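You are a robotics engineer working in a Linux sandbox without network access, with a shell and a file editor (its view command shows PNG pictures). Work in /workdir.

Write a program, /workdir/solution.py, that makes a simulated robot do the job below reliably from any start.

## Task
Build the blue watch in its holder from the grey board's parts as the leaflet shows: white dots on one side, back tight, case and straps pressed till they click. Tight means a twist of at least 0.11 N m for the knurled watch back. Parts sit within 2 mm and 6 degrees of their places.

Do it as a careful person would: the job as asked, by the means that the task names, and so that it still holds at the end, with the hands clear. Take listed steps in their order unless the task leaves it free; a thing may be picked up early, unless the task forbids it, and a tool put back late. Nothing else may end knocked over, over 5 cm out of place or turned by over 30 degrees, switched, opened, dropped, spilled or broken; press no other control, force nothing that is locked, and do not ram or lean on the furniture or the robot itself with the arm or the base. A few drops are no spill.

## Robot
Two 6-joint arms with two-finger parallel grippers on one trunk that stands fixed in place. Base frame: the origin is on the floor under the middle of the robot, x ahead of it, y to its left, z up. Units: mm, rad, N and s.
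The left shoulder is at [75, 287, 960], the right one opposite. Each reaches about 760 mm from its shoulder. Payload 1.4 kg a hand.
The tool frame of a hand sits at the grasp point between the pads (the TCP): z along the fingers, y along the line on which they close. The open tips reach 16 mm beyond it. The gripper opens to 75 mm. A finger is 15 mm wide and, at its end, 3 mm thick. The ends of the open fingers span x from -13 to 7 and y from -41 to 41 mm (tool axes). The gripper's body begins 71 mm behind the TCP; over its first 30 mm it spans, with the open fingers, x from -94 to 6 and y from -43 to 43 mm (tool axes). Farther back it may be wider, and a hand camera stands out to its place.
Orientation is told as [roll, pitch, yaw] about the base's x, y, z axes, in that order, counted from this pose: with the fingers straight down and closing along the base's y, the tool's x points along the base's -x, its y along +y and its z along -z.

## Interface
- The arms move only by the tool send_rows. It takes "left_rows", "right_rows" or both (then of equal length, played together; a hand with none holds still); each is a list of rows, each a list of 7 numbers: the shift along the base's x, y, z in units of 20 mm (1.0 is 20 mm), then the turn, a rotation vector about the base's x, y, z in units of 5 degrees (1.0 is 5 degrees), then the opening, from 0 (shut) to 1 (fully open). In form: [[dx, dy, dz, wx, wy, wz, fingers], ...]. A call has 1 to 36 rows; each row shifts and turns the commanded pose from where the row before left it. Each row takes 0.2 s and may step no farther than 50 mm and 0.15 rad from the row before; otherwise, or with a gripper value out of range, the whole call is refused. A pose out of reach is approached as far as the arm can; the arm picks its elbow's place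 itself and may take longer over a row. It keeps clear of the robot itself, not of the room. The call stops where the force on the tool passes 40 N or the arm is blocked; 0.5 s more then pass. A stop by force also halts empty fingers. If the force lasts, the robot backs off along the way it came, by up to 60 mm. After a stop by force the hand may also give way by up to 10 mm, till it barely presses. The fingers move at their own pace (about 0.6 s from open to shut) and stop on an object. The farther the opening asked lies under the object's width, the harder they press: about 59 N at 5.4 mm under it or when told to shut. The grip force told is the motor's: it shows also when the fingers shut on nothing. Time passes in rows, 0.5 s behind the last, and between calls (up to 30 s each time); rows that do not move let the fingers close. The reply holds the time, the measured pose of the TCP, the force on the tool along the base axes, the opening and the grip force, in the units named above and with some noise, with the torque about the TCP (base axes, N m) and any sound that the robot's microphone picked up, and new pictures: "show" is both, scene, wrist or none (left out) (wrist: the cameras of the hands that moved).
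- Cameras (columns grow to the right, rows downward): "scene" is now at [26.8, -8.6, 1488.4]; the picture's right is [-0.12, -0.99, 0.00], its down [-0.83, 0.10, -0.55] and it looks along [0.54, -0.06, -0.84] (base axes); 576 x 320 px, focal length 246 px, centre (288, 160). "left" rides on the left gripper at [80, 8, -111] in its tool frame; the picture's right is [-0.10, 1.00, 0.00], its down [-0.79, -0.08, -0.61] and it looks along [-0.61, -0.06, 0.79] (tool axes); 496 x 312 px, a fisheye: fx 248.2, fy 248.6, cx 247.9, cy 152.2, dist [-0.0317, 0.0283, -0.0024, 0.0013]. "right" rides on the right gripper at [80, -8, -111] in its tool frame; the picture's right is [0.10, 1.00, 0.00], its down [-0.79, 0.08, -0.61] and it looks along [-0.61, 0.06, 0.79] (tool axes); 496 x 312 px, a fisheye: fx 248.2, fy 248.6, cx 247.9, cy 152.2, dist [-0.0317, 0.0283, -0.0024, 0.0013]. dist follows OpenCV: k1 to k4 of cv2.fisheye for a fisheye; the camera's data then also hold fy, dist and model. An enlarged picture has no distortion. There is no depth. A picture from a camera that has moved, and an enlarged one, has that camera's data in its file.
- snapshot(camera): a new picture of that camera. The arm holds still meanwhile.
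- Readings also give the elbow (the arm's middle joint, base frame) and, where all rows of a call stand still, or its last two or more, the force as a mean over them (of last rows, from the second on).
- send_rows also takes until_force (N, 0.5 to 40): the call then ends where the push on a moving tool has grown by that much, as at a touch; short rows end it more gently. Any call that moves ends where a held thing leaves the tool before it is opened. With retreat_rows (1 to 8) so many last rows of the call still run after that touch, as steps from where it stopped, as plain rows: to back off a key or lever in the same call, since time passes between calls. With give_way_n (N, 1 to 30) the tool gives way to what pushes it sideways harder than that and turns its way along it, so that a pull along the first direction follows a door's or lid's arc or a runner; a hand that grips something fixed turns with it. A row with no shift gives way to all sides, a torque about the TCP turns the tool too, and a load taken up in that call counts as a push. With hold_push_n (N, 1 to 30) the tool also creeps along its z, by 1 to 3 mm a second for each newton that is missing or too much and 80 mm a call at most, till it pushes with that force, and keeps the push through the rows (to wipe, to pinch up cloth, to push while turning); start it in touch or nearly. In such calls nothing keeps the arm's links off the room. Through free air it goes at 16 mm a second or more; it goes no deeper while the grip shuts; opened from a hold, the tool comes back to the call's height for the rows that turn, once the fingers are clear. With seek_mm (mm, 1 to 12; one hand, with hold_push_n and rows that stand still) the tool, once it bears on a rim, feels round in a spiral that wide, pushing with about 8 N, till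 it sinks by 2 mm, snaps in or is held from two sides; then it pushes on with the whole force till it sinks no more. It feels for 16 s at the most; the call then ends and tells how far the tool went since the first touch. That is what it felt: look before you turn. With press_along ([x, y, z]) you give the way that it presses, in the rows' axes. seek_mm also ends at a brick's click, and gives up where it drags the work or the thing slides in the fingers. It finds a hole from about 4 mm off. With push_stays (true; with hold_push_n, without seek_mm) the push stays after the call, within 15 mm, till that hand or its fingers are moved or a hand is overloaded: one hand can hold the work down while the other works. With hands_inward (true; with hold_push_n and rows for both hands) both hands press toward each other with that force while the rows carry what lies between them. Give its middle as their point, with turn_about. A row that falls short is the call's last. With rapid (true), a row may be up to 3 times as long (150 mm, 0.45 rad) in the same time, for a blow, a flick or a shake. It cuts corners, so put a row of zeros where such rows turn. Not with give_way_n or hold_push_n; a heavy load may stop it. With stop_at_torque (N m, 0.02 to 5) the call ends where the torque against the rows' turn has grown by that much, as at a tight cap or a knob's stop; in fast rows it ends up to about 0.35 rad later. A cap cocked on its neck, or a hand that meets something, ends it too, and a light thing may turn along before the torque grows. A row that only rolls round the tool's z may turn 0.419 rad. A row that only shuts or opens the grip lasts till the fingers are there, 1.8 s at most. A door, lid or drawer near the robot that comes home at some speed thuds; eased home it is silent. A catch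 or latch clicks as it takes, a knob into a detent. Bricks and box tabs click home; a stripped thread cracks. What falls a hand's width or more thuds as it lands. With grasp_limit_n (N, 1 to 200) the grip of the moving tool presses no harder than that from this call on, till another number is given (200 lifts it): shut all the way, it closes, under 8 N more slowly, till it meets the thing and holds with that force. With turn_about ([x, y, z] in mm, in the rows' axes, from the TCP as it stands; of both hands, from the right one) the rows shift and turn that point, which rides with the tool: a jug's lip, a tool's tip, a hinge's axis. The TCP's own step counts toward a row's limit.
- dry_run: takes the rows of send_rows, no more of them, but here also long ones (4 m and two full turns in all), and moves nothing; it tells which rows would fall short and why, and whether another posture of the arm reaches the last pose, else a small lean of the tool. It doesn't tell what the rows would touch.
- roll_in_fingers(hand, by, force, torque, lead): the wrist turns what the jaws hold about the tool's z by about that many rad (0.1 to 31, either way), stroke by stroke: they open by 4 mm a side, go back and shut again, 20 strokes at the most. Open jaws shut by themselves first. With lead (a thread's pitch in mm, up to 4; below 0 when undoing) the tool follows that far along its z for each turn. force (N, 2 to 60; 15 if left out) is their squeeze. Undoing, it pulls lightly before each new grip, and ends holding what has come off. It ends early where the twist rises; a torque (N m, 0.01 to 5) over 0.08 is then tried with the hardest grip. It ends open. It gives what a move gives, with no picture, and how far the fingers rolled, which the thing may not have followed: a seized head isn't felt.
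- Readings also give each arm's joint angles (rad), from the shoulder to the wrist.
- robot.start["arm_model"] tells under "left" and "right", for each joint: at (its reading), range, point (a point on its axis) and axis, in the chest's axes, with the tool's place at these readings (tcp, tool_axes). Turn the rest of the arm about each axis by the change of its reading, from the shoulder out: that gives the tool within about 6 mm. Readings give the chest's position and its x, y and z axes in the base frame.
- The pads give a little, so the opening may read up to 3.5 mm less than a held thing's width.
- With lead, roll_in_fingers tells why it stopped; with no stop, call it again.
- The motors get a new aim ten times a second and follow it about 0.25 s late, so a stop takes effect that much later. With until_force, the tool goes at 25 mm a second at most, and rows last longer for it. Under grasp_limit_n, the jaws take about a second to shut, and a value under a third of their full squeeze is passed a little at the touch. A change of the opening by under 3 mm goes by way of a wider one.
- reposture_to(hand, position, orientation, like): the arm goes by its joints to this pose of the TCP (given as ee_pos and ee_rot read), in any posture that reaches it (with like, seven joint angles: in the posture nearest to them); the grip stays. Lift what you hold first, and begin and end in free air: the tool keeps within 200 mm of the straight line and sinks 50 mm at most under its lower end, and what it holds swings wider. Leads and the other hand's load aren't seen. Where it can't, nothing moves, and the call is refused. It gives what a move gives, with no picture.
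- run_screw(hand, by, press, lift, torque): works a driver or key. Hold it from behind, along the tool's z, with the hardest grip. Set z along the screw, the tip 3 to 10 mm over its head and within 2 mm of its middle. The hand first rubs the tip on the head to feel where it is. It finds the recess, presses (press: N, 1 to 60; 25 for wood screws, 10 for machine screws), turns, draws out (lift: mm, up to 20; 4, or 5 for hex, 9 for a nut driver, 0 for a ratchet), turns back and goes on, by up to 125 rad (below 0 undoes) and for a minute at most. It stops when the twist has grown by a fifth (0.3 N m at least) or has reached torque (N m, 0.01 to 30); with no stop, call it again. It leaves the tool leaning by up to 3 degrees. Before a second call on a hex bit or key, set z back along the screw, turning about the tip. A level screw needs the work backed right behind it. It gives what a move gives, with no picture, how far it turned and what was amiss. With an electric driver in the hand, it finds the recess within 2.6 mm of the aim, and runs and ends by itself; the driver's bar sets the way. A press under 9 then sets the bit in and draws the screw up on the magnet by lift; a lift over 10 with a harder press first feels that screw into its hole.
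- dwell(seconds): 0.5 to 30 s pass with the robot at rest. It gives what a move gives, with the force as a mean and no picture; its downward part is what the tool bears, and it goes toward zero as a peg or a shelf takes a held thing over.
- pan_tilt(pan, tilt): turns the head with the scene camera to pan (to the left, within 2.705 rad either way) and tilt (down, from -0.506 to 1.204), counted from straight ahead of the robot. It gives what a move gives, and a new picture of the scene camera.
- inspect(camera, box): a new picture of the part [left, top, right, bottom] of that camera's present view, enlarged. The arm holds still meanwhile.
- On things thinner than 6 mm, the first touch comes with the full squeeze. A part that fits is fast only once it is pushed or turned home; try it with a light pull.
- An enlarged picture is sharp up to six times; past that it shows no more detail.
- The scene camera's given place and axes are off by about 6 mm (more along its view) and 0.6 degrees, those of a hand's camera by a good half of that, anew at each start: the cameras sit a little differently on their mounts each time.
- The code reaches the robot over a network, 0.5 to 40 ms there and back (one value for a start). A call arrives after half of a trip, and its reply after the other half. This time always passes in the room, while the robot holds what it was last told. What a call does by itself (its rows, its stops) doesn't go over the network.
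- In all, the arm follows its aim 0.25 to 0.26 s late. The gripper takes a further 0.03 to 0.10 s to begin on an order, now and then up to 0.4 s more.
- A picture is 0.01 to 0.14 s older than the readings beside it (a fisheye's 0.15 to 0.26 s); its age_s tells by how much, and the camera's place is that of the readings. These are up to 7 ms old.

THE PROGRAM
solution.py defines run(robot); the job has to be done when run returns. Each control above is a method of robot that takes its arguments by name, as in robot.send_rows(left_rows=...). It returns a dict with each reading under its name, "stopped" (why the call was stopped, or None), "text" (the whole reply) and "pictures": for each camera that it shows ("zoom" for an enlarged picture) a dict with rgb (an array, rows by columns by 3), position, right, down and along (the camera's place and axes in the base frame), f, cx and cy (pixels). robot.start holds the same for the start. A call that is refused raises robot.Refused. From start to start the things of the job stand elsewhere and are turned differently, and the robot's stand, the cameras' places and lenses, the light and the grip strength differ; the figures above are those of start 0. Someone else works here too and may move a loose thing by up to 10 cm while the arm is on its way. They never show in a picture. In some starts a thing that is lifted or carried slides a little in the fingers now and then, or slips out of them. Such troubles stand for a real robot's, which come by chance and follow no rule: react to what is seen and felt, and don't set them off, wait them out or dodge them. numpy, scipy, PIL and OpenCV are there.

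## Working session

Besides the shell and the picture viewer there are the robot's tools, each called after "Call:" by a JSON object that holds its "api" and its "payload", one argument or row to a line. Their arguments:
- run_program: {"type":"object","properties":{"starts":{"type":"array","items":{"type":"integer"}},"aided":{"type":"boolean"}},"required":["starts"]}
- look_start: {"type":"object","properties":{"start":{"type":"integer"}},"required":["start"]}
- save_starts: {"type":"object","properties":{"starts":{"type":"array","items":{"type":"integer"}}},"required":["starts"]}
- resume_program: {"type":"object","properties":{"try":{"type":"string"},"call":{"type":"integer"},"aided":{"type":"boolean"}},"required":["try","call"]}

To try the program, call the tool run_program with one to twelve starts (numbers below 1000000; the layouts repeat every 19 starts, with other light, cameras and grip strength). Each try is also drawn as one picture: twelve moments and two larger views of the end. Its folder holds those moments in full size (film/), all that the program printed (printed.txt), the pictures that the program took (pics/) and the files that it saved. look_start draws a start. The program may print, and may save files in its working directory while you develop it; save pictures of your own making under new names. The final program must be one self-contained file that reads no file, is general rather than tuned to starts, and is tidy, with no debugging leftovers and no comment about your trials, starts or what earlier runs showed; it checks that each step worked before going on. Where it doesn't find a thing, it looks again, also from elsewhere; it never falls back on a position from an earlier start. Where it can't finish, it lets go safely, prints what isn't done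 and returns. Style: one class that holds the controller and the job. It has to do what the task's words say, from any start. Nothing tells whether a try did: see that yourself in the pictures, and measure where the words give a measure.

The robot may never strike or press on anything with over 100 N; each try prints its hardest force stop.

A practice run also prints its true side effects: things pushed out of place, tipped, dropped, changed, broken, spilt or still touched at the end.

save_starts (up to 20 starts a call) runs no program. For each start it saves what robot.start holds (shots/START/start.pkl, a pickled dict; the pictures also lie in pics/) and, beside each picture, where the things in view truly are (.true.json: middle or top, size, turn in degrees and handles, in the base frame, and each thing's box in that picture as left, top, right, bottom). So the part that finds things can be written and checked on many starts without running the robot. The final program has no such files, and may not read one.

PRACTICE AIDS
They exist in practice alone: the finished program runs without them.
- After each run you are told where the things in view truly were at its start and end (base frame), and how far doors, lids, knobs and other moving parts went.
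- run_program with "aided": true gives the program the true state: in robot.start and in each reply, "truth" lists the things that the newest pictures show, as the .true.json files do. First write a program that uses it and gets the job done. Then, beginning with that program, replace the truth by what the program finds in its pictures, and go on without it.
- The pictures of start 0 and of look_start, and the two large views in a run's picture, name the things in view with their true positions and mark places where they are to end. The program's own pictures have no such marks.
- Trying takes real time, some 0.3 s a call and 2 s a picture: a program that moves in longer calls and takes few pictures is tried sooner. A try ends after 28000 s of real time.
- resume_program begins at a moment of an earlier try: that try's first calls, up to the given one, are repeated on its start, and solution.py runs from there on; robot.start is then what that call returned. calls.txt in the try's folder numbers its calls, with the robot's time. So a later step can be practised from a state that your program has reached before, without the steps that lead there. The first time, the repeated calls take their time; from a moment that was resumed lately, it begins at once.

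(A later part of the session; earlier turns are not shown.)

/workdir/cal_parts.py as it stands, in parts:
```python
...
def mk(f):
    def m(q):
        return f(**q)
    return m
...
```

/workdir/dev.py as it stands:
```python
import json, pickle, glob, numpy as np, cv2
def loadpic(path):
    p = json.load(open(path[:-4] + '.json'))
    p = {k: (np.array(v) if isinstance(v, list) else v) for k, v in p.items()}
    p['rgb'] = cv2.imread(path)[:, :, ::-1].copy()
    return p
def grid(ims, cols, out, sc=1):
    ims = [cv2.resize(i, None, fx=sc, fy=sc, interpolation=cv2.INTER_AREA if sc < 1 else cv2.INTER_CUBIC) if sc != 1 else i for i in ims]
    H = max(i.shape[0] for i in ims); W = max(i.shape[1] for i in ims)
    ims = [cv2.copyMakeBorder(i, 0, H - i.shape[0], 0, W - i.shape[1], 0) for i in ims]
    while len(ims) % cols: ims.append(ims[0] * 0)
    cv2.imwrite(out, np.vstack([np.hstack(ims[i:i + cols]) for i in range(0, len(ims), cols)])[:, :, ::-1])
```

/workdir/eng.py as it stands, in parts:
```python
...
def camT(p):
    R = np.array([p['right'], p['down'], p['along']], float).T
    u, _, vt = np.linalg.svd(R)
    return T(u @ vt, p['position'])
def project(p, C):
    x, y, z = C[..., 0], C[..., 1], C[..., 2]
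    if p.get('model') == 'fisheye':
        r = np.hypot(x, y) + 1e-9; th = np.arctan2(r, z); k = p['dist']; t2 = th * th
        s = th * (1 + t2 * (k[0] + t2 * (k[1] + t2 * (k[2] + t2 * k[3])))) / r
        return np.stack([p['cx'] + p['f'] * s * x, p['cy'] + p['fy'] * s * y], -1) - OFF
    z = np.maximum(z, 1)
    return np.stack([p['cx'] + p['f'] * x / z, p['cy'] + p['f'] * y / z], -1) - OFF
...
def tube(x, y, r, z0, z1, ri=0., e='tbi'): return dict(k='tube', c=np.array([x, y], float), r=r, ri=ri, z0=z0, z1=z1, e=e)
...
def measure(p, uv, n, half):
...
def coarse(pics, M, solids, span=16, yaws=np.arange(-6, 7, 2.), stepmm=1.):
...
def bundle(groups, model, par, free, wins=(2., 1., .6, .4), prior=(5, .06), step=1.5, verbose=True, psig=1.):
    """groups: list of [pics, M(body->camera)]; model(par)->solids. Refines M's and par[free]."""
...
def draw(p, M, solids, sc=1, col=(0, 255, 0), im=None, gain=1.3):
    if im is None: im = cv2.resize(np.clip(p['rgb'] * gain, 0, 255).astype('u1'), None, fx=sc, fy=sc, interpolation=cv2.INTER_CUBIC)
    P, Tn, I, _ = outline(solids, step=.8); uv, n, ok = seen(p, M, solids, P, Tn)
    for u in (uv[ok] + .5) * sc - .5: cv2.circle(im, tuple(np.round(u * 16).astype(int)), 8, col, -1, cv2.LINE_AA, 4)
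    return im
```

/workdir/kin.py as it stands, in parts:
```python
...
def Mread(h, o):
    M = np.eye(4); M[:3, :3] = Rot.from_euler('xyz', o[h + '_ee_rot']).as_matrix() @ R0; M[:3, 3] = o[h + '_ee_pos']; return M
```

View /workdir/tmp/m.png

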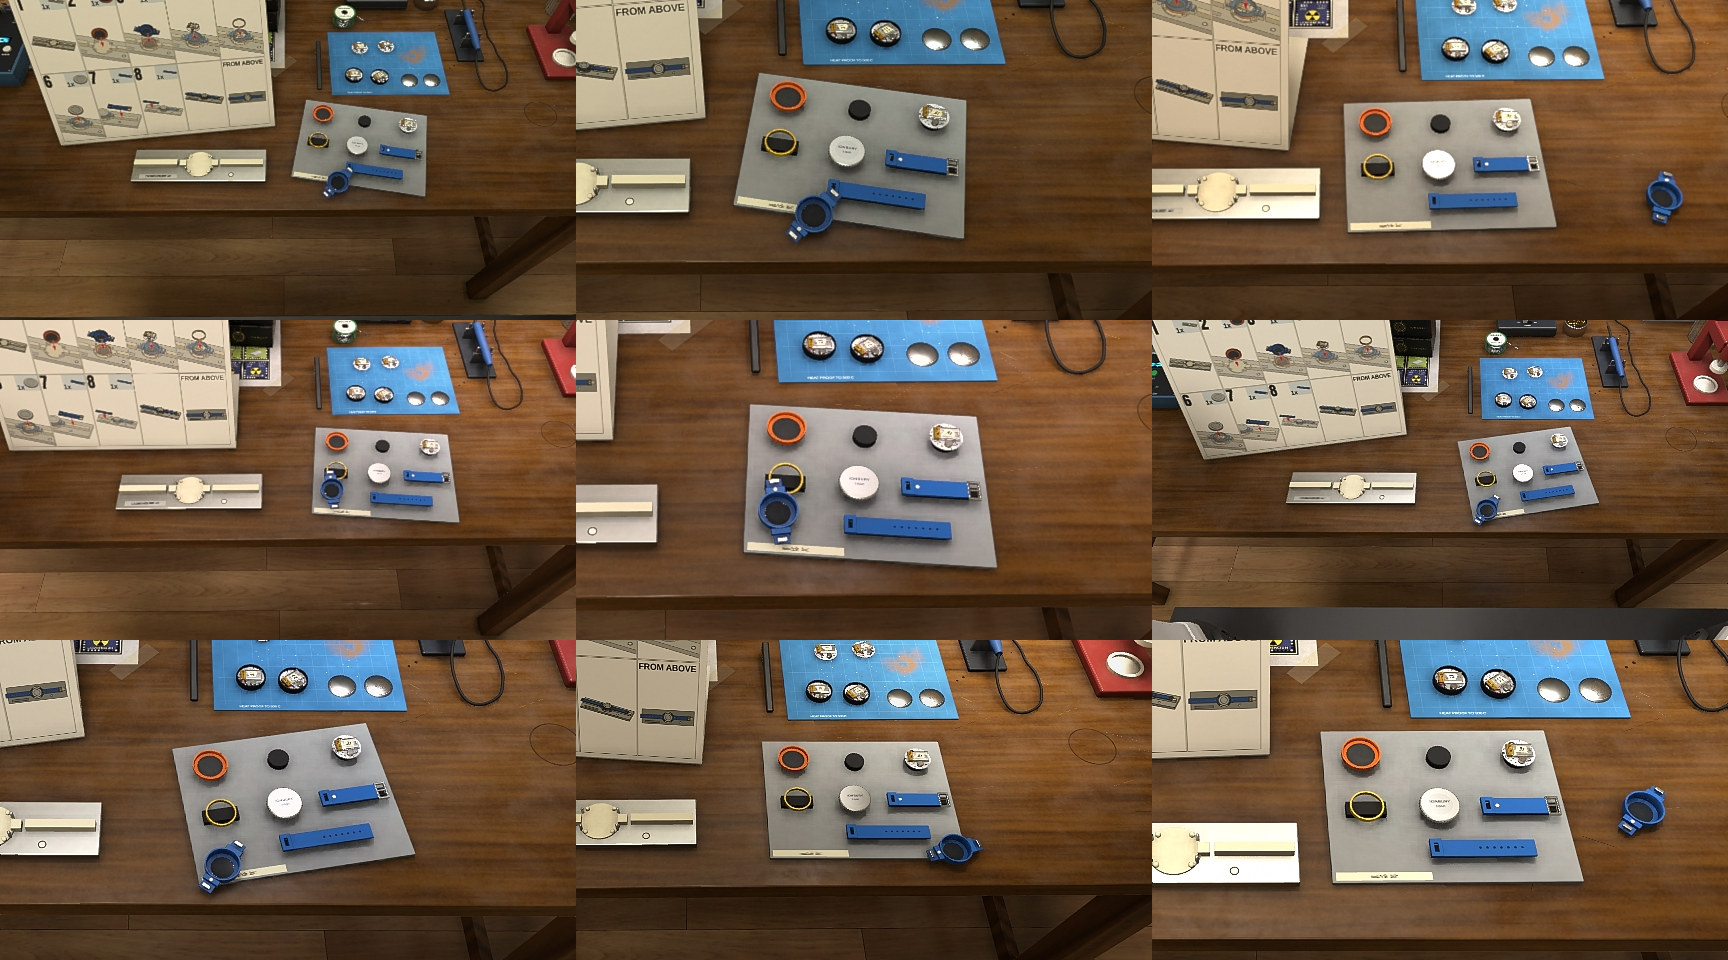

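```bash
cd /workdir && python3 - <<'E'
from dev import *
L=pickle.load(open('runs/011_start2/log.pkl','rb'))
ims=[]
for n in ('disp','back'):
    z=[e for e in L if e['tag'].split()[1]==n]; print(n,[e['tag'] for e in z])
    ims+=[e['pic']['rgb'][90:410,88:408] for e in z][:4]
grid(ims,4,'tmp/m.png',1.5)
E
```

```text
disp ['3 disp', '4 disp', '5 disp', '6 disp']
back ['0 back', '7 back', '8 back', '11 back']
```

View /workdir/tmp/m.png

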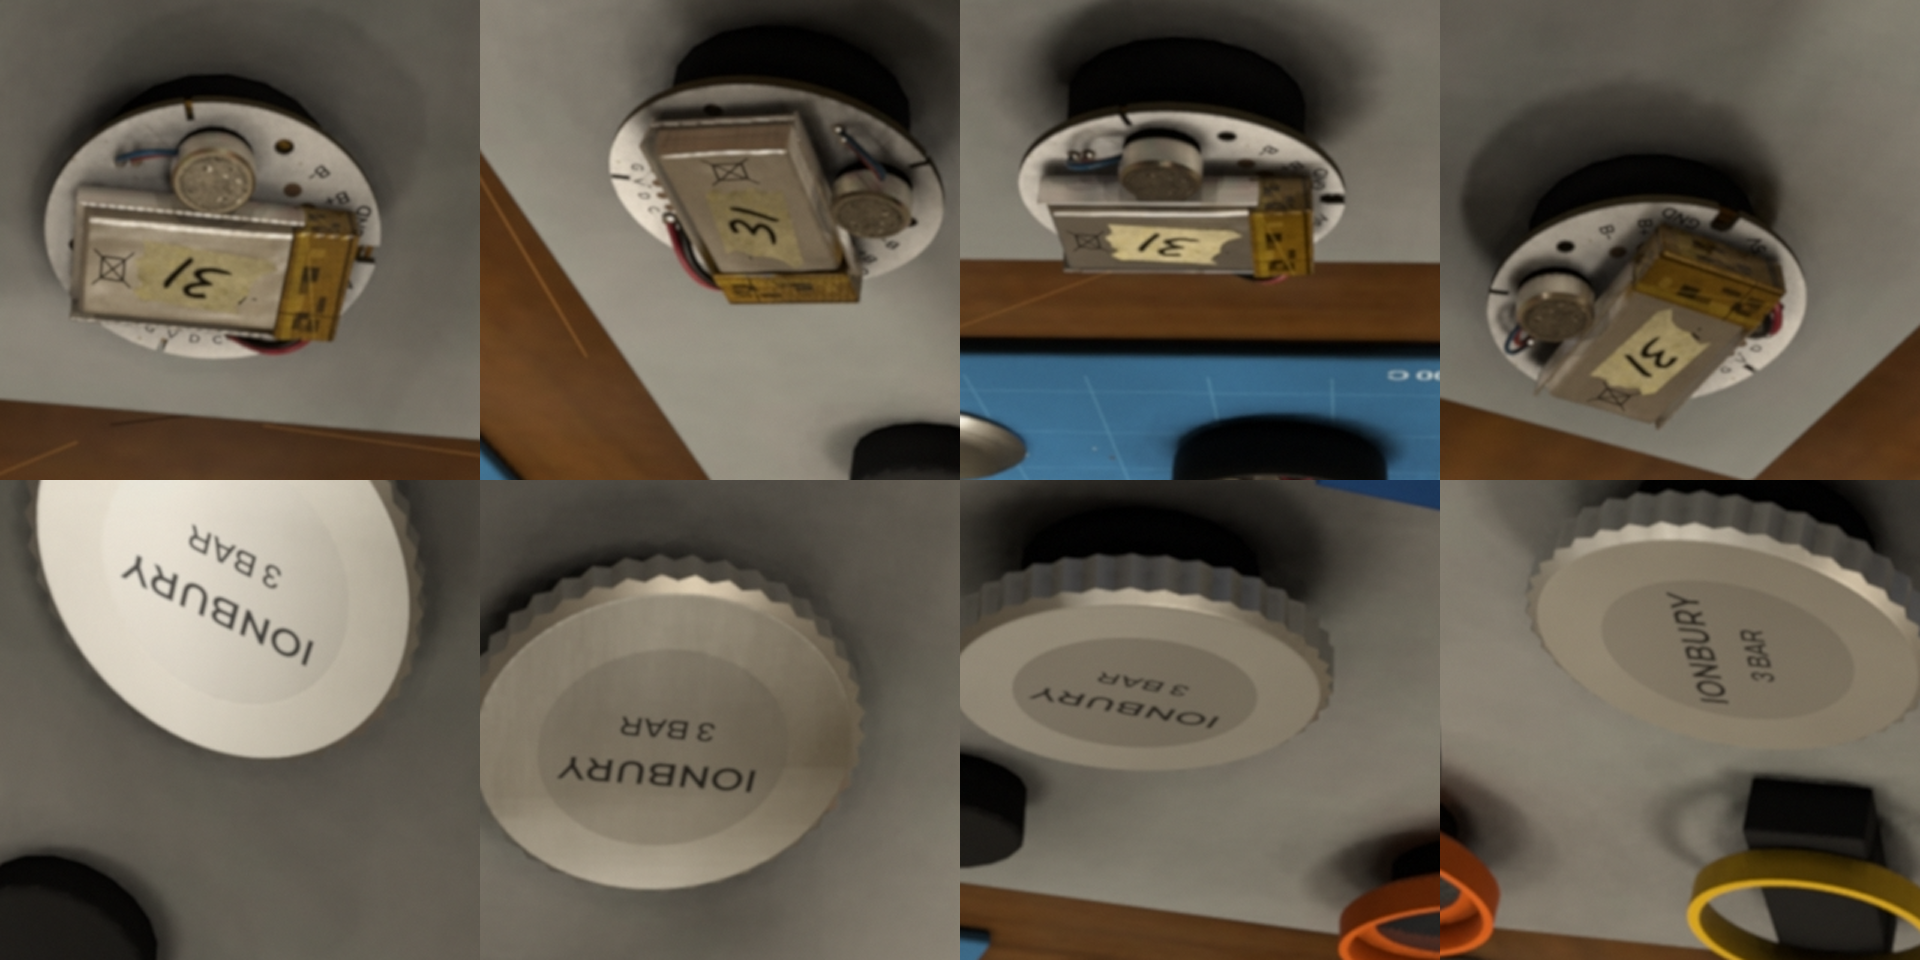

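```bash
cd /workdir && cat > cal_p3.py <<'E'
from cal_parts import *
BP, CT = pickle.load(open('tmp/board.pkl', 'rb'))
for k in ('5', '8', '11'): CT.pop(k)
P['back'] = ([443, -115, 794], 0, dict(r=20.6, h=7., r1=19.4, r2=12., k=6.1, k0=2.9),
  mk(lambda r, h, r1, r2, k, k0: [tube(0, 0, r, k0, k, 0, 'tb'), tube(0, 0, r1, k, h, 0, 't'), tube(0, 0, r2, h, h + .01, 0, 't')]))
P['disp'] = ([510, -210, 794], 0, dict(r=17.5, z0=2.6, z1=3.6, x0=-3., x1=9., y0=-13.5, y1=13.5, yt=8., h=8., mx=-8., my=-1., mr=4., mh=7.),
  mk(lambda r, z0, z1, x0, x1, y0, y1, yt, h, mx, my, mr, mh: [tube(0, 0, r, z0, z1, 0, 't'), box(x0, x1, y0, yt, z1, h, 't'), box(x0, x1, yt, y1, z1, h, 't'), tube(mx, my, mr, z1, mh, 0, 't')]))
FIX = dict(back=['r', 'h'], disp=['r', 'z1', 'z0'])
dR = Rot.from_rotvec(np.radians([1.6, -3.3, 2])).as_matrix()
res = {}; ims = []
for n in sys.argv[1:]:
    c, yaw, par, model = P[n]; W = TZ(c, yaw); G = []; ks = []
    for k in range(17):
        pics = [e['pic'] for e in L if e['tag'] in (f'{k} {n}', f'{k} {n}2')]
        if not pics: continue
        C = camT(pics[0]); C = CT.get(str(k), T(dR @ C[:3, :3], C[:3, 3] + [-6, -1, -6]))
        G.append([pics, coarse(pics, inv(C) @ W, model(par), span=14, yaws=[0], stepmm=.5)]); ks.append(k)
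    bundle(G, model, par, [], wins=(1.5, 1), prior=(3, .01), step=.7, verbose=False)
    bundle(G, model, par, [k for k in par if k not in FIX[n]], wins=(1.2, 1, .8, .6, .4, .3), prior=(3, .01), step=.7)
    for k, g in zip(ks, G):
        if str(k) in CT: M = CT[str(k)] @ g[1]; print('  ', k, M[:3, 3].round(1), np.degrees(Rot.from_matrix(M[:3, :3]).as_rotvec()).round(1))
    ims += [draw(p, g[1], model(par))[70:420,60:440] for g in G for p in g[0]][:4]
grid(ims, 4, 'tmp/m.png', 1.1)
E
python3 cal_p3.py disp back
cat > cal_fing.py <<'E'
from dev import *; from eng import *; import eng
from kin import Mread
from scipy.optimize import least_squares
eng.OFF = .5
np.set_printoptions(suppress=True, linewidth=200)
views = []
for st in (0, 1, 3, 4, 5, 6):
    for e in pickle.load(open(f'runs/015_start{st}/log.pkl', 'rb')):
        t = e['tag'].split()
        if e.get('cam') == 'zoom' and t[0] in ('left', 'right'):
            views.append(dict(k=(st, t[0]), p=e['pic'], C=inv(Mread(t[0], e['r'])) @ camT(e['pic']), w=e['r'][t[0] + '_width'], sides=[int(t[2])] if t[2] != '0' else [-1, 1]))
keys = sorted({v['k'] for v in views})
V0 = np.array([[6, 20, -32], [6, 8, -3], [6, 3, 15], [6, 1.7, 16], [6, 0, 16], [-4, 0, 16], [-35, 0, -15.]])
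def pts(V, w, s):
    P, Tn = [], []
    for i, n in enumerate((14, 12, 1, 2, 7, 14)):
        a, b = V[i] + [0, w / 2, 0], V[i + 1] + [0, w / 2, 0]; t = (np.arange(n) + .5) / n
        P.append(a + t[:, None] * (b - a)); Tn.append(np.tile((b - a) / np.linalg.norm(b - a), (n, 1)))
    return np.vstack(P) * [1, s, 1], np.vstack(Tn) * [1, s, 1]
def uvn(v, V, d):
    P, Tn = map(np.vstack, zip(*[pts(V, v['w'], s) for s in v['sides']]))
    Ci = inv(T(p=d) @ v['C']); uv = project(v['p'], app(Ci, P)); t = project(v['p'], app(Ci, P + .1 * Tn)) - uv; t /= np.linalg.norm(t, axis=1)[:, None]
    return uv, np.c_[-t[:, 1], t[:, 0]]
if __name__ == '__main__':
    for k in keys: print(k, [v['C'][:3, 3].round(1) for v in views if v['k'] == k][0])
    ims = []
    for v in views[:5]:
        im = np.clip(255 * (v['p']['rgb'] / 255.)**.6, 0, 255).astype('u1')
        for u in uvn(v, V0, np.zeros(3))[0]: cv2.circle(im, tuple(np.round(u).astype(int)), 2, (0, 255, 0), -1)
        ims.append(im)
    a = cv2.imread('tmp/m.png')[:, :, ::-1]; grid(ims, 5, 'tmp/f.png', a.shape[1] / 2480); b = cv2.imread('tmp/f.png')[:, :, ::-1]; grid([a, b], 1, 'tmp/m.png'); x = cv2.imread('tmp/m.png'); cv2.imwrite('tmp/m.png', x[:a.shape[0] + b.shape[0]])
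E
python3 cal_fing.py
```

```text
x0=-2.58(0.07) x1=9.12(0.05) y0=-13.21(0.05) y1=14.18(0.04) yt=7.55(0.03) h=8.09(0.03) mx=-9.55(0.07) my=-1.17(0.07) mr=4.65(0.04) mh=7.77(0.07)
mad [0.15, 0.17, 0.16, 0.15]
   3 [ 510.2 -210.3  794.2] [ 0.1 -0.2 -1.7]
   4 [ 510.3 -209.9  794.2] [0.3 0.1 0.5]
   6 [ 510.  -209.5  794.6] [-0.3 -0.1 -0.8]
r1=19.80(0.02) r2=13.16(0.02) k=5.69(0.03) k0=2.03(0.04)
mad [0.08, 0.19, 0.15, 0.16]
   0 [ 443.5 -115.   792.7] [-0.  -0.1 -0. ]
   7 [ 444.4 -114.5  792.4] [0.  0.1 0. ]
(0, 'left') [  80.4    8.6 -108.3]
(0, 'right') [  79.6   -7.2 -110.2]
(1, 'left') [  80.2    7.4 -108.4]
(1, 'right') [  79.8   -9.2 -110.4]
(3, 'left') [  81.1    7.1 -108.1]
(3, 'right') [  81.2   -9.2 -110.4]
(4, 'left') [  79.9    8.2 -108.3]
(4, 'right') [  80.7   -8.5 -109. ]
(5, 'left') [  80.4    8.8 -109. ]
(5, 'right') [  79.9   -7.3 -110.2]
(6, 'left') [  79.8    7.6 -108.4]
(6, 'right') [  79.8   -8.9 -110.5]
```

View /workdir/tmp/m.png

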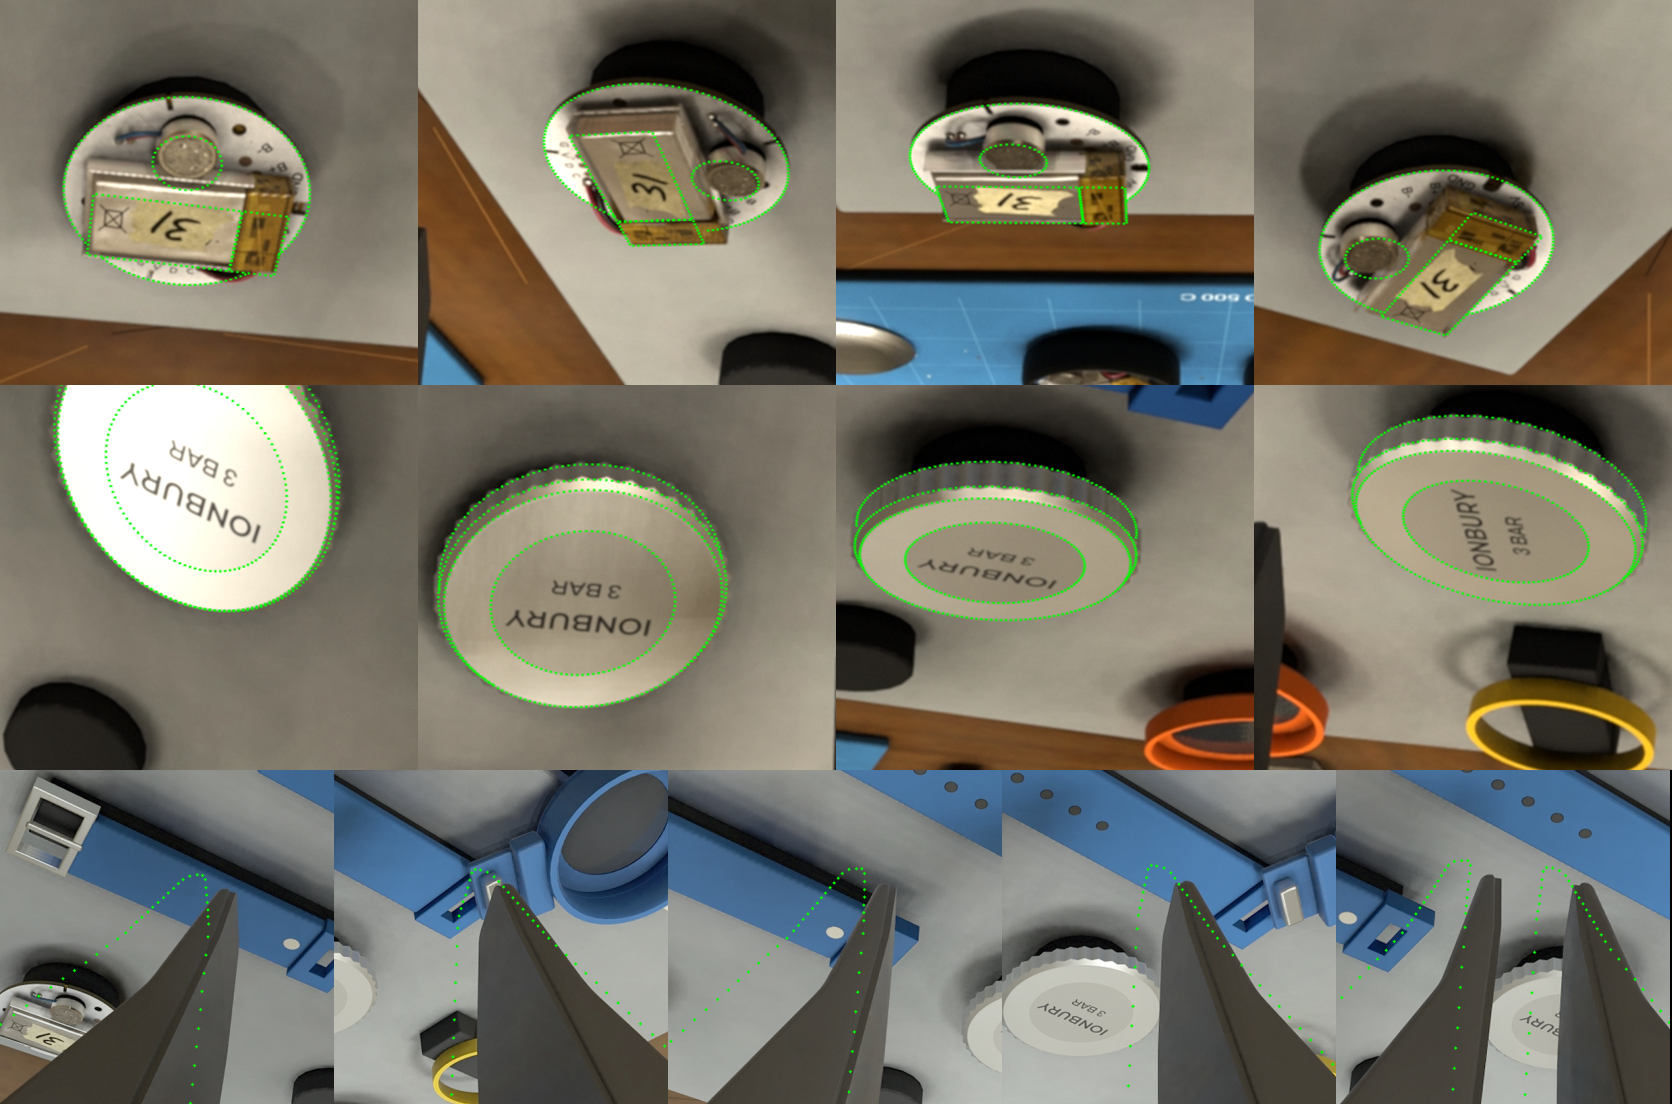

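```bash
cd /workdir && sed -i 's/x0=-3., x1=9., y0=-13.5, y1=13.5, yt=8., h=8., mx=-8., my=-1., mr=4., mh=7./x0=-5.4, x1=9.1, y0=-13.5, y1=14.2, yt=7.6, h=8., mx=-9.6, my=-1., mr=4.1, mh=7.8/' cal_p3.py && python3 cal_p3.py disp && cp tmp/m.png tmp/a.png && cat > cal_fing2.py <<'E'
from cal_fing import *
V = np.array([[6, 19, -30], [6, 6.5, -2], [6, 3, 15], [6, 1.7, 16], [6, 0, 16], [-3, 0, 16], [-28, 0, -10.]])
D = {}
for k in keys:
    best = (-1e9,)
    vs = [v for v in views if v['k'] == k]
    for v in vs:
        im = cv2.GaussianBlur(v['p']['rgb'].astype('f4'), (0, 0), 3); gx, gy = cv2.Sobel(im, -1, 1, 0) * 3 / 8, cv2.Sobel(im, -1, 0, 1) * 3 / 8
        a, b, c = (gx * gx).sum(2), (gx * gy).sum(2), (gy * gy).sum(2); nrm = a + c + 9; v['ten'] = np.dstack([(a - c) / nrm, 2 * b / nrm])
        v['uv'], v['n'] = uvn(v, V, np.zeros(3)); v['J'] = np.stack([uvn(v, V, e)[0] - v['uv'] for e in np.eye(3)], -1)
    g = np.arange(-9, 9.1, .6); G = np.stack(np.meshgrid(g, g, g), -1).reshape(-1, 3); S = 0
    for v in vs:
        q = (v['uv'][:, None] + np.einsum('nij,gj->ngi', v['J'], G)).astype('f4'); t = cv2.remap(v['ten'], q[..., 0], q[..., 1], cv2.INTER_NEAREST); n = v['n']
        S = S + (t[..., 0] * (n[:, :1]**2 - n[:, 1:]**2) + t[..., 1] * 2 * n[:, :1] * n[:, 1:]).sum(0)
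    D[k] = G[S.argmax()]
free = [(0, 0), (0, 1), (1, 0), (1, 1), (1, 2), (2, 1), (2, 2), (3, 1), (5, 0), (6, 0), (4, 1)]
def unpack(x):
    W = V.copy()
    for j, ij in enumerate(free): W[ij] += x[j]
    W[5:, 1] = W[4, 1]
    return W, {k: D[k] + x[len(free) + 3 * i:len(free) + 3 * i + 3] for i, k in enumerate(keys)}
for half in (14, 10, 7, 5, 4, 3):
    for v in views:
        uv, n = uvn(v, V, D[v['k']]); d, st = measure(v['p'], uv, n, half)
        v['t'] = uv + d[:, None] * n; v['n'] = n; v['wt'] = (st > 4) * (uv > 6).all(1) * (uv < 490).all(1)
    def res(x):
        W, E = unpack(x)
        return np.concatenate([((uvn(v, W, E[v['k']])[0] - v['t']) * v['n']).sum(1) * v['wt'] for v in views] + [x * .3])
    r = least_squares(res, np.zeros(len(free) + 3 * len(keys)), loss='cauchy', f_scale=half / 5, max_nfev=6); V, D = unpack(r.x)
print(V.round(2), np.median(np.abs(r.fun[r.fun != 0])))
for k in keys: print(k, D[k].round(2), ([v['C'][:3, 3] for v in views if v['k'] == k][0] + D[k]).round(2))
print('mean', np.mean(list(D.values()), 0).round(2))
ims = []
for v in views[:5]:
    im = np.clip(255 * (v['p']['rgb'] / 255.)**.6, 0, 255).astype('u1')
    for u in uvn(v, V, D[v['k']])[0]: cv2.circle(im, tuple(np.round(u).astype(int)), 2, (0, 255, 0), -1)
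    ims.append(im)
a = cv2.imread('tmp/a.png'); grid(ims, 5, 'tmp/f.png', a.shape[1] / 2480); b = cv2.imread('tmp/f.png'); w = min(a.shape[1], b.shape[1]); cv2.imwrite('tmp/m.png', np.vstack([a[:, :w], b[:, :w]]))
E
time python3 cal_fing2.py
```

```text
x0=-5.49(0.05) x1=9.20(0.05) y0=-13.22(0.05) y1=14.16(0.04) yt=7.53(0.03) h=8.09(0.03) mx=-10.14(0.07) my=-0.86(0.06) mr=4.15(0.04) mh=7.31(0.06)
mad [0.13, 0.19, 0.13, 0.17]
   3 [ 510.2 -210.3  794.3] [ 0.  -0.2 -0.8]
   4 [ 510.3 -209.9  794.3] [ 0.3  0.1 -0.2]
   6 [ 510.  -209.5  794.6] [-0.3 -0.1 -0.7]
[[-12.85  42.72 -30.  ]
 [  5.78   7.86 -11.64]
 [  6.     3.19  13.55]
 [  6.     7.62  16.  ]
 [  6.    -0.01  16.  ]
 [ -5.51  -0.01  16.  ]
 [-26.64  -0.01 -10.  ]] 0.838269143109819
(0, 'left') [-0.99 -2.22  0.52] [  79.41    6.42 -107.8 ]
(0, 'right') [ 2.72 -4.88 -1.14] [  82.27  -12.12 -111.37]
(1, 'left') [-2.07 -0.7  -0.04] [  78.12    6.73 -108.48]
(1, 'right') [-7.64  3.03  4.14] [  72.15   -6.15 -106.22]
(3, 'left') [-0.49 -3.14 -4.58] [  80.62    3.92 -112.73]
(3, 'right') [ 3.69  1.87 -6.18] [  84.89   -7.32 -116.58]
(4, 'left') [-0.17  0.19  0.74] [  79.71    8.43 -107.57]
(4, 'right') [-3.44 -1.23 -4.32] [  77.22   -9.76 -113.34]
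(5, 'left') [ 3.32 -3.42 -1.29] [  83.73    5.35 -110.34]
(5, 'right') [ 2.27 -0.76  3.16] [  82.12   -8.09 -107.06]
(6, 'left') [ 1.79  1.94 -1.52] [  81.58    9.57 -109.93]
(6, 'right') [-2.87  0.92  3.5 ] [  76.91   -7.93 -106.95]
mean [-0.32 -0.7  -0.58]
real	2m28.116s
user	2m24.934s
sys	0m3.498s
```

View /workdir/tmp/m.png

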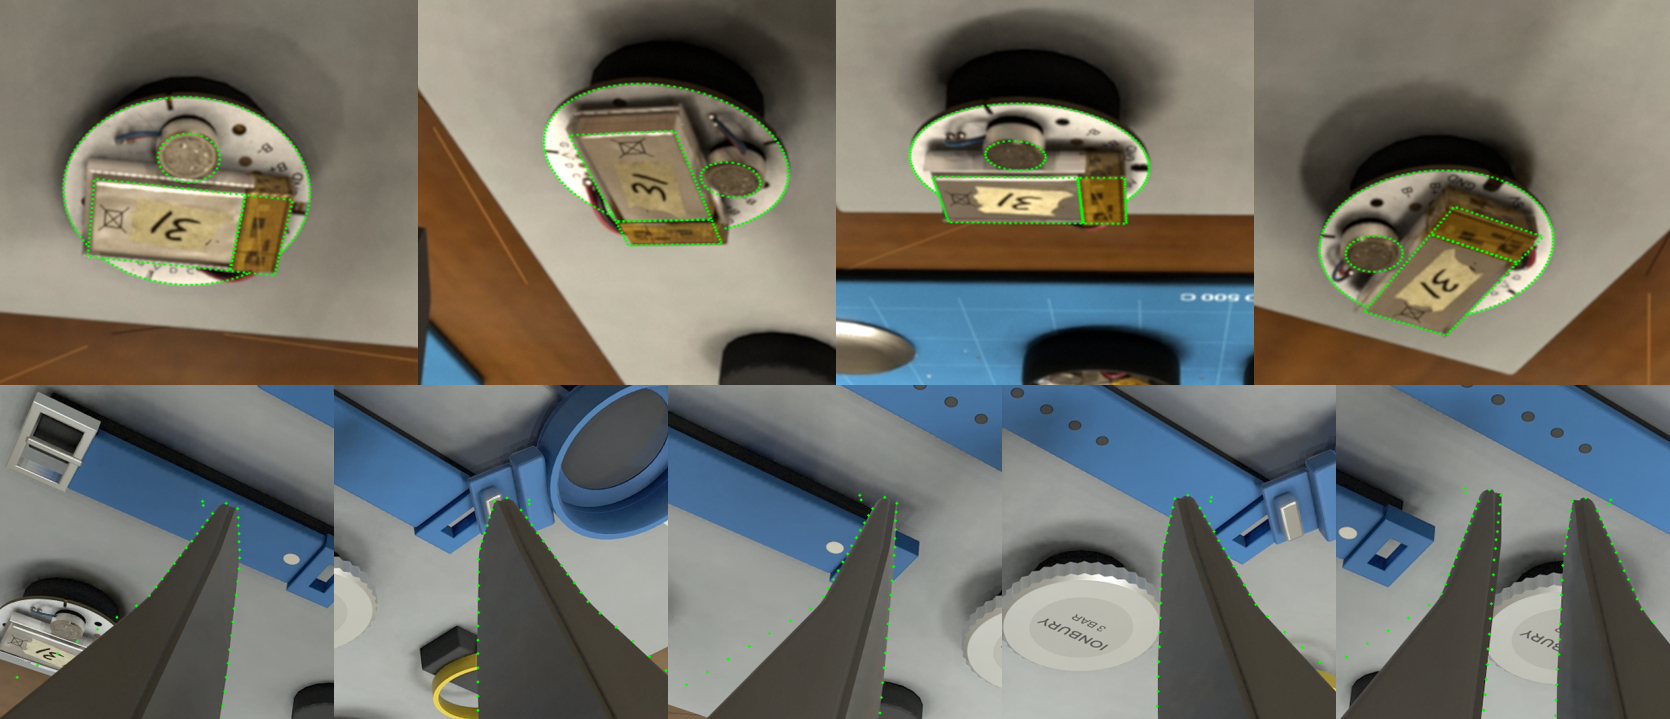

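```bash
cd /workdir
cat > cal_fing2.py <<'E'
from cal_fing import *
v0 = [v for v in views if v['k'] == (0, 'right')]
clicks = {0: (-1, [(0,365),(163,235),(243,135),(251,131),(262,137),(265,200),(245,371)]), 1: (1, [(371,328),(285,242),(198,131),(190,126),(178,128),(161,190),(159,371)]),
          2: (-1, [(45,371),(173,238),(232,131),(241,125),(253,128),(252,195),(236,371)]), 3: (1, [(371,350),(282,243),(213,128),(205,123),(194,127),(179,188),(174,371)]), 4: (-1, [(8,371),(114,237),(161,122),(170,116),(184,121)])}
V = np.array([[6, 19, -30], [6, 6.5, -2], [6, 3, 15], [6, 1.7, 16], [6, 0, 16], [-3, 0, 16], [-28, 0, -10.]])
def f(x):
    W = V + x[3:].reshape(7, 3); r = [x[3:] * .3, x[:3] * .3, (W[4] - [6, 0, 16]) * 30, W[5:, 1] * 30]
    for i, (s, cl) in clicks.items():
        v = v0[i]; uv = project(v['p'], app(inv(T(p=x[:3]) @ v['C']), (W + [0, v['w'] / 2, 0]) * [1, s, 1])); cl = np.array(cl) / .75
        for j, c in enumerate(cl):
            if j in (0, 6): t = uv[j] - uv[1 if j == 0 else 5]; t /= np.linalg.norm(t); r.append([(c - uv[j]) @ [-t[1], t[0]]])
            else: r.append(uv[j] - c)
    return np.concatenate(r)
x = least_squares(f, np.zeros(24)).x; V = V + x[3:].reshape(7, 3); print(V.round(1), x[:3].round(1))
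V[4] = [6, 0, 16]; V[5:, 1] = 0
D = {}
for k in keys:
    vs = [v for v in views if v['k'] == k]
    for v in vs:
        im = cv2.GaussianBlur(v['p']['rgb'].astype('f4'), (0, 0), 3); gx, gy = cv2.Sobel(im, -1, 1, 0) * 3 / 8, cv2.Sobel(im, -1, 0, 1) * 3 / 8
        a, b, c = (gx * gx).sum(2), (gx * gy).sum(2), (gy * gy).sum(2); nrm = a + c + 9; v['ten'] = np.dstack([(a - c) / nrm, 2 * b / nrm])
        v['uv'], v['n'] = uvn(v, V, np.zeros(3)); v['J'] = np.stack([uvn(v, V, e)[0] - v['uv'] for e in np.eye(3)], -1)
    g = np.arange(-9, 9.1, .6); G = np.stack(np.meshgrid(g, g, g), -1).reshape(-1, 3); S = 0
    for v in vs:
        q = (v['uv'][:, None] + (v['J'] @ G.T).transpose(0, 2, 1)).astype('f4'); t = cv2.remap(v['ten'], q[..., 0], q[..., 1], cv2.INTER_NEAREST); n = v['n']
        S = S + (t[..., 0] * (n[:, :1]**2 - n[:, 1:]**2) + t[..., 1] * 2 * n[:, :1] * n[:, 1:]).sum(0)
    D[k] = G[S.argmax()]
free = [(i, j) for i in (0, 1, 2, 3) for j in range(3)] + [(5, 0), (5, 2), (6, 0), (6, 2)]; nf = len(free)
for half in (8, 6, 5, 4, 3, 3, 3):
    Js, rs = [], []
    for v in views:
        d0 = D[v['k']]; uv, n = uvn(v, V, d0); d, st = measure(v['p'], uv, n, half); ok = (st > 4) & (uv > 6).all(1) & (uv < 490).all(1)
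        J = np.zeros((len(uv), nf + 3 * len(keys)))
        for j, ij in enumerate(free): W = V.copy(); W[ij] += .01; J[:, j] = ((uvn(v, W, d0)[0] - uv) * n).sum(1) / .01
        for j in range(3): J[:, nf + 3 * keys.index(v['k']) + j] = ((uvn(v, V, d0 + .01 * np.eye(3)[j])[0] - uv) * n).sum(1) / .01
        Js.append(J[ok]); rs.append(d[ok])
    J, r = np.vstack(Js), np.concatenate(rs); x = np.zeros(J.shape[1])
    for _ in range(8): w = 1 / (1 + ((r - J @ x) / (half * .3))**2)**2; x = np.linalg.solve((J.T * w) @ J + np.eye(len(x)) * 2, (J.T * w) @ r)
    for j, ij in enumerate(free): V[ij] += x[j]
    for i, k in enumerate(keys): D[k] = D[k] + x[nf + 3 * i:nf + 3 * i + 3]
print(V.round(2), np.median(np.abs(r - J @ x)))
for k in keys: print(k, D[k].round(2))
print('mean', np.mean(list(D.values()), 0).round(2))
ims = []
for v in views[:5]:
    im = np.clip(255 * (v['p']['rgb'] / 255.)**.6, 0, 255).astype('u1')
    for u in uvn(v, V, D[v['k']])[0]: cv2.circle(im, tuple(np.round(u).astype(int)), 2, (0, 255, 0), -1)
    ims.append(im)
grid(ims, 5, 'tmp/m.png', .7)
E
export OMP_NUM_THREADS=1; time python3 cal_fing2.py
```

```text
[[  6.6  15.6 -31.3]
 [  6.2   7.7 -10.6]
 [  5.7   2.9  16.1]
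 [  6.2   1.8  16.8]
 [  6.   -0.   16. ]
 [ -5.   -0.   15.7]
 [-27.2  -0.  -10.7]] [ 3.  -4.8 -0.5]
[[  7.02  15.81 -31.21]
 [  6.84   7.66 -11.26]
 [  6.69   2.97  15.16]
 [  7.95   1.75  14.31]
 [  6.     0.    16.  ]
 [ -4.76   0.    15.83]
 [-26.84   0.   -11.  ]] 0.8390565104110304
(0, 'left') [-0.02 -2.18  0.12]
(0, 'right') [ 3.58 -4.89 -1.24]
(1, 'left') [-1.16 -0.7  -0.4 ]
(1, 'right') [-6.72  3.    4.31]
(3, 'left') [ 0.32 -3.12 -4.54]
(3, 'right') [ 4.87  1.81 -6.91]
(4, 'left') [0.7  0.19 0.65]
(4, 'right') [-2.57 -1.19 -4.23]
(5, 'left') [ 4.18 -3.41 -1.14]
(5, 'right') [ 3.13 -0.76  3.35]
(6, 'left') [ 2.81  2.   -2.01]
(6, 'right') [-1.94  0.87  3.48]
mean [ 0.6  -0.7  -0.71]
real	0m29.459s
user	0m22.719s
sys	0m3.484s
```

View /workdir/tmp/m.png

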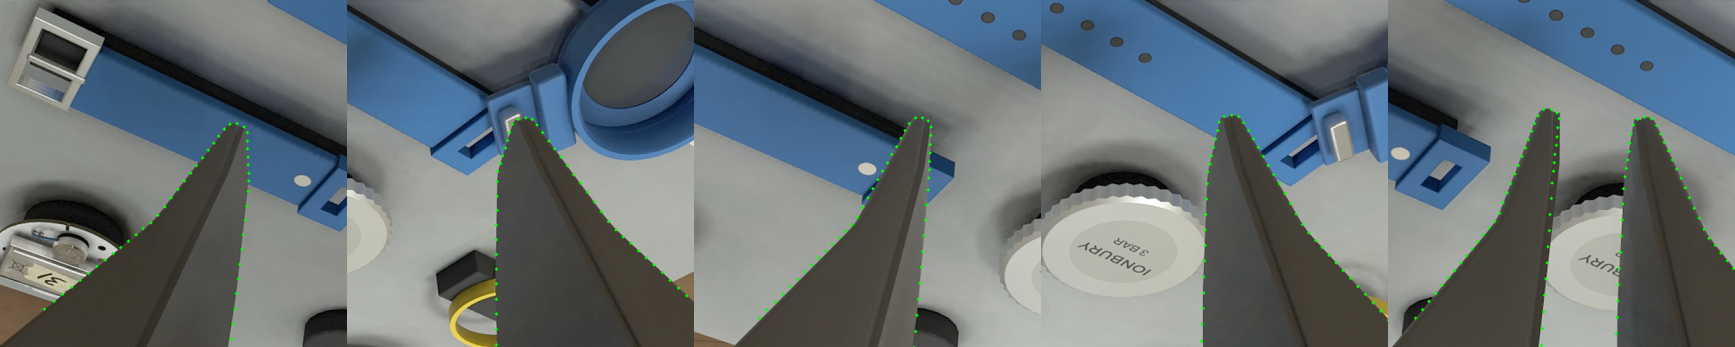

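```bash
cd /workdir
python3 - <<'E'
import pickle,json,numpy as np,glob
for st in range(19):
    s=pickle.load(open(f'shots/{st}/start.pkl','rb'))
    if st==0: print([k for k in s]); print({k:(v if not hasattr(v,'shape') or v.size<9 else v.shape) for k,v in s['pictures']['left'].items()}); print(json.dumps(s['arm_model']['left'])[:1500])
    th={}
    for f in glob.glob(f'shots/{st}/pics/*.true.json'):
        for t in json.load(open(f))['things']: th[t['name']]=t
    l=th.get('watch leaflet'); 
    if st<3: print(s['chest position'], l and (l['centre'],l['size'],l['yaw'],l['tilt'],l['foot_top_z']))
E
```

```text
['stopped', 'text', 't', 'left_ee_pos', 'left_ee_rot', 'left_wrist_force', 'left_ft_torque', 'left_width', 'left_grasp_force', 'left_joint angles', 'left_elbow', 'right_ee_pos', 'right_ee_rot', 'right_wrist_force', 'right_ft_torque', 'right_width', 'right_grasp_force', 'right_joint angles', 'right_elbow', 'chest position', 'chest axes', 'head pan, tilt', 'pictures', 'arm_model']
{'position': array([ 180.3,   93.1, 1107.4]), 'right': array([0.1011, 0.9949, 0.0029]), 'down': array([ 0.7826, -0.0813,  0.6172]), 'along': array([ 0.6143, -0.06  , -0.7868]), 'f': 248.2, 'cx': 247.9, 'cy': 152.2, 'fy': 248.6, 'dist': array([-0.0317,  0.0283, -0.0024,  0.0013]), 'model': 'fisheye', 'age_s': 0.195, 'rgb': (312, 496, 3)}
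{"at": [0.72466, 0.2042, 0.0, 1.52088, 1.41354, 1.5776, 0.72117], "range": [[-2.58309, 3.01942], [-1.53589, 2.05949], [0.0, 0.0], [0.03491, 3.05433], [-1.53589, 1.53589], [0.03491, 3.10669], [-2.05949, 2.05949]], "point": [[60.0, 300.0, -40.9], [75.0, 286.7, 0.0], [75.0, 286.7, 0.0], [115.0, 251.2, 258.5], [303.2, 84.7, 280.2], [332.9, 58.3, 206.3], [303.6, 84.6, 170.9]], "axis": [[0.0, 0.0, -1.0], [0.6629, 0.7487, 0.0], [0.0, 0.0, 0.0], [0.6629, 0.7487, 0.0], [0.6629, 0.7487, 0.0], [0.7487, -0.6629, 0.003], [-0.0067, -0.003, 1.0]], "slides": [false, false, false, false, false, false, false], "tcp": [260.5, 85.2, 39.6], "tool_axes": [[-1.0, 0.0035, -0.0067], [0.0035, 1.0, 0.0031], [0.0067, 0.003, -1.0]]}
[-0.0, 0.0, 960.0] ([629.0, 238.0, 913.0], [420.0, 193.0, 265.0], -84.0, 0, [780.0, 1046.0])
[-0.0, 0.0, 959.8] ([592.0, 276.0, 913.0], [420.0, 193.0, 265.0], -96.0, 0, [780.0, 1046.0])
[0.0, 0.0, 959.8] ([596.0, 244.0, 913.0], [420.0, 193.0, 265.0], -87.0, 0, [780.0, 1046.0])
```

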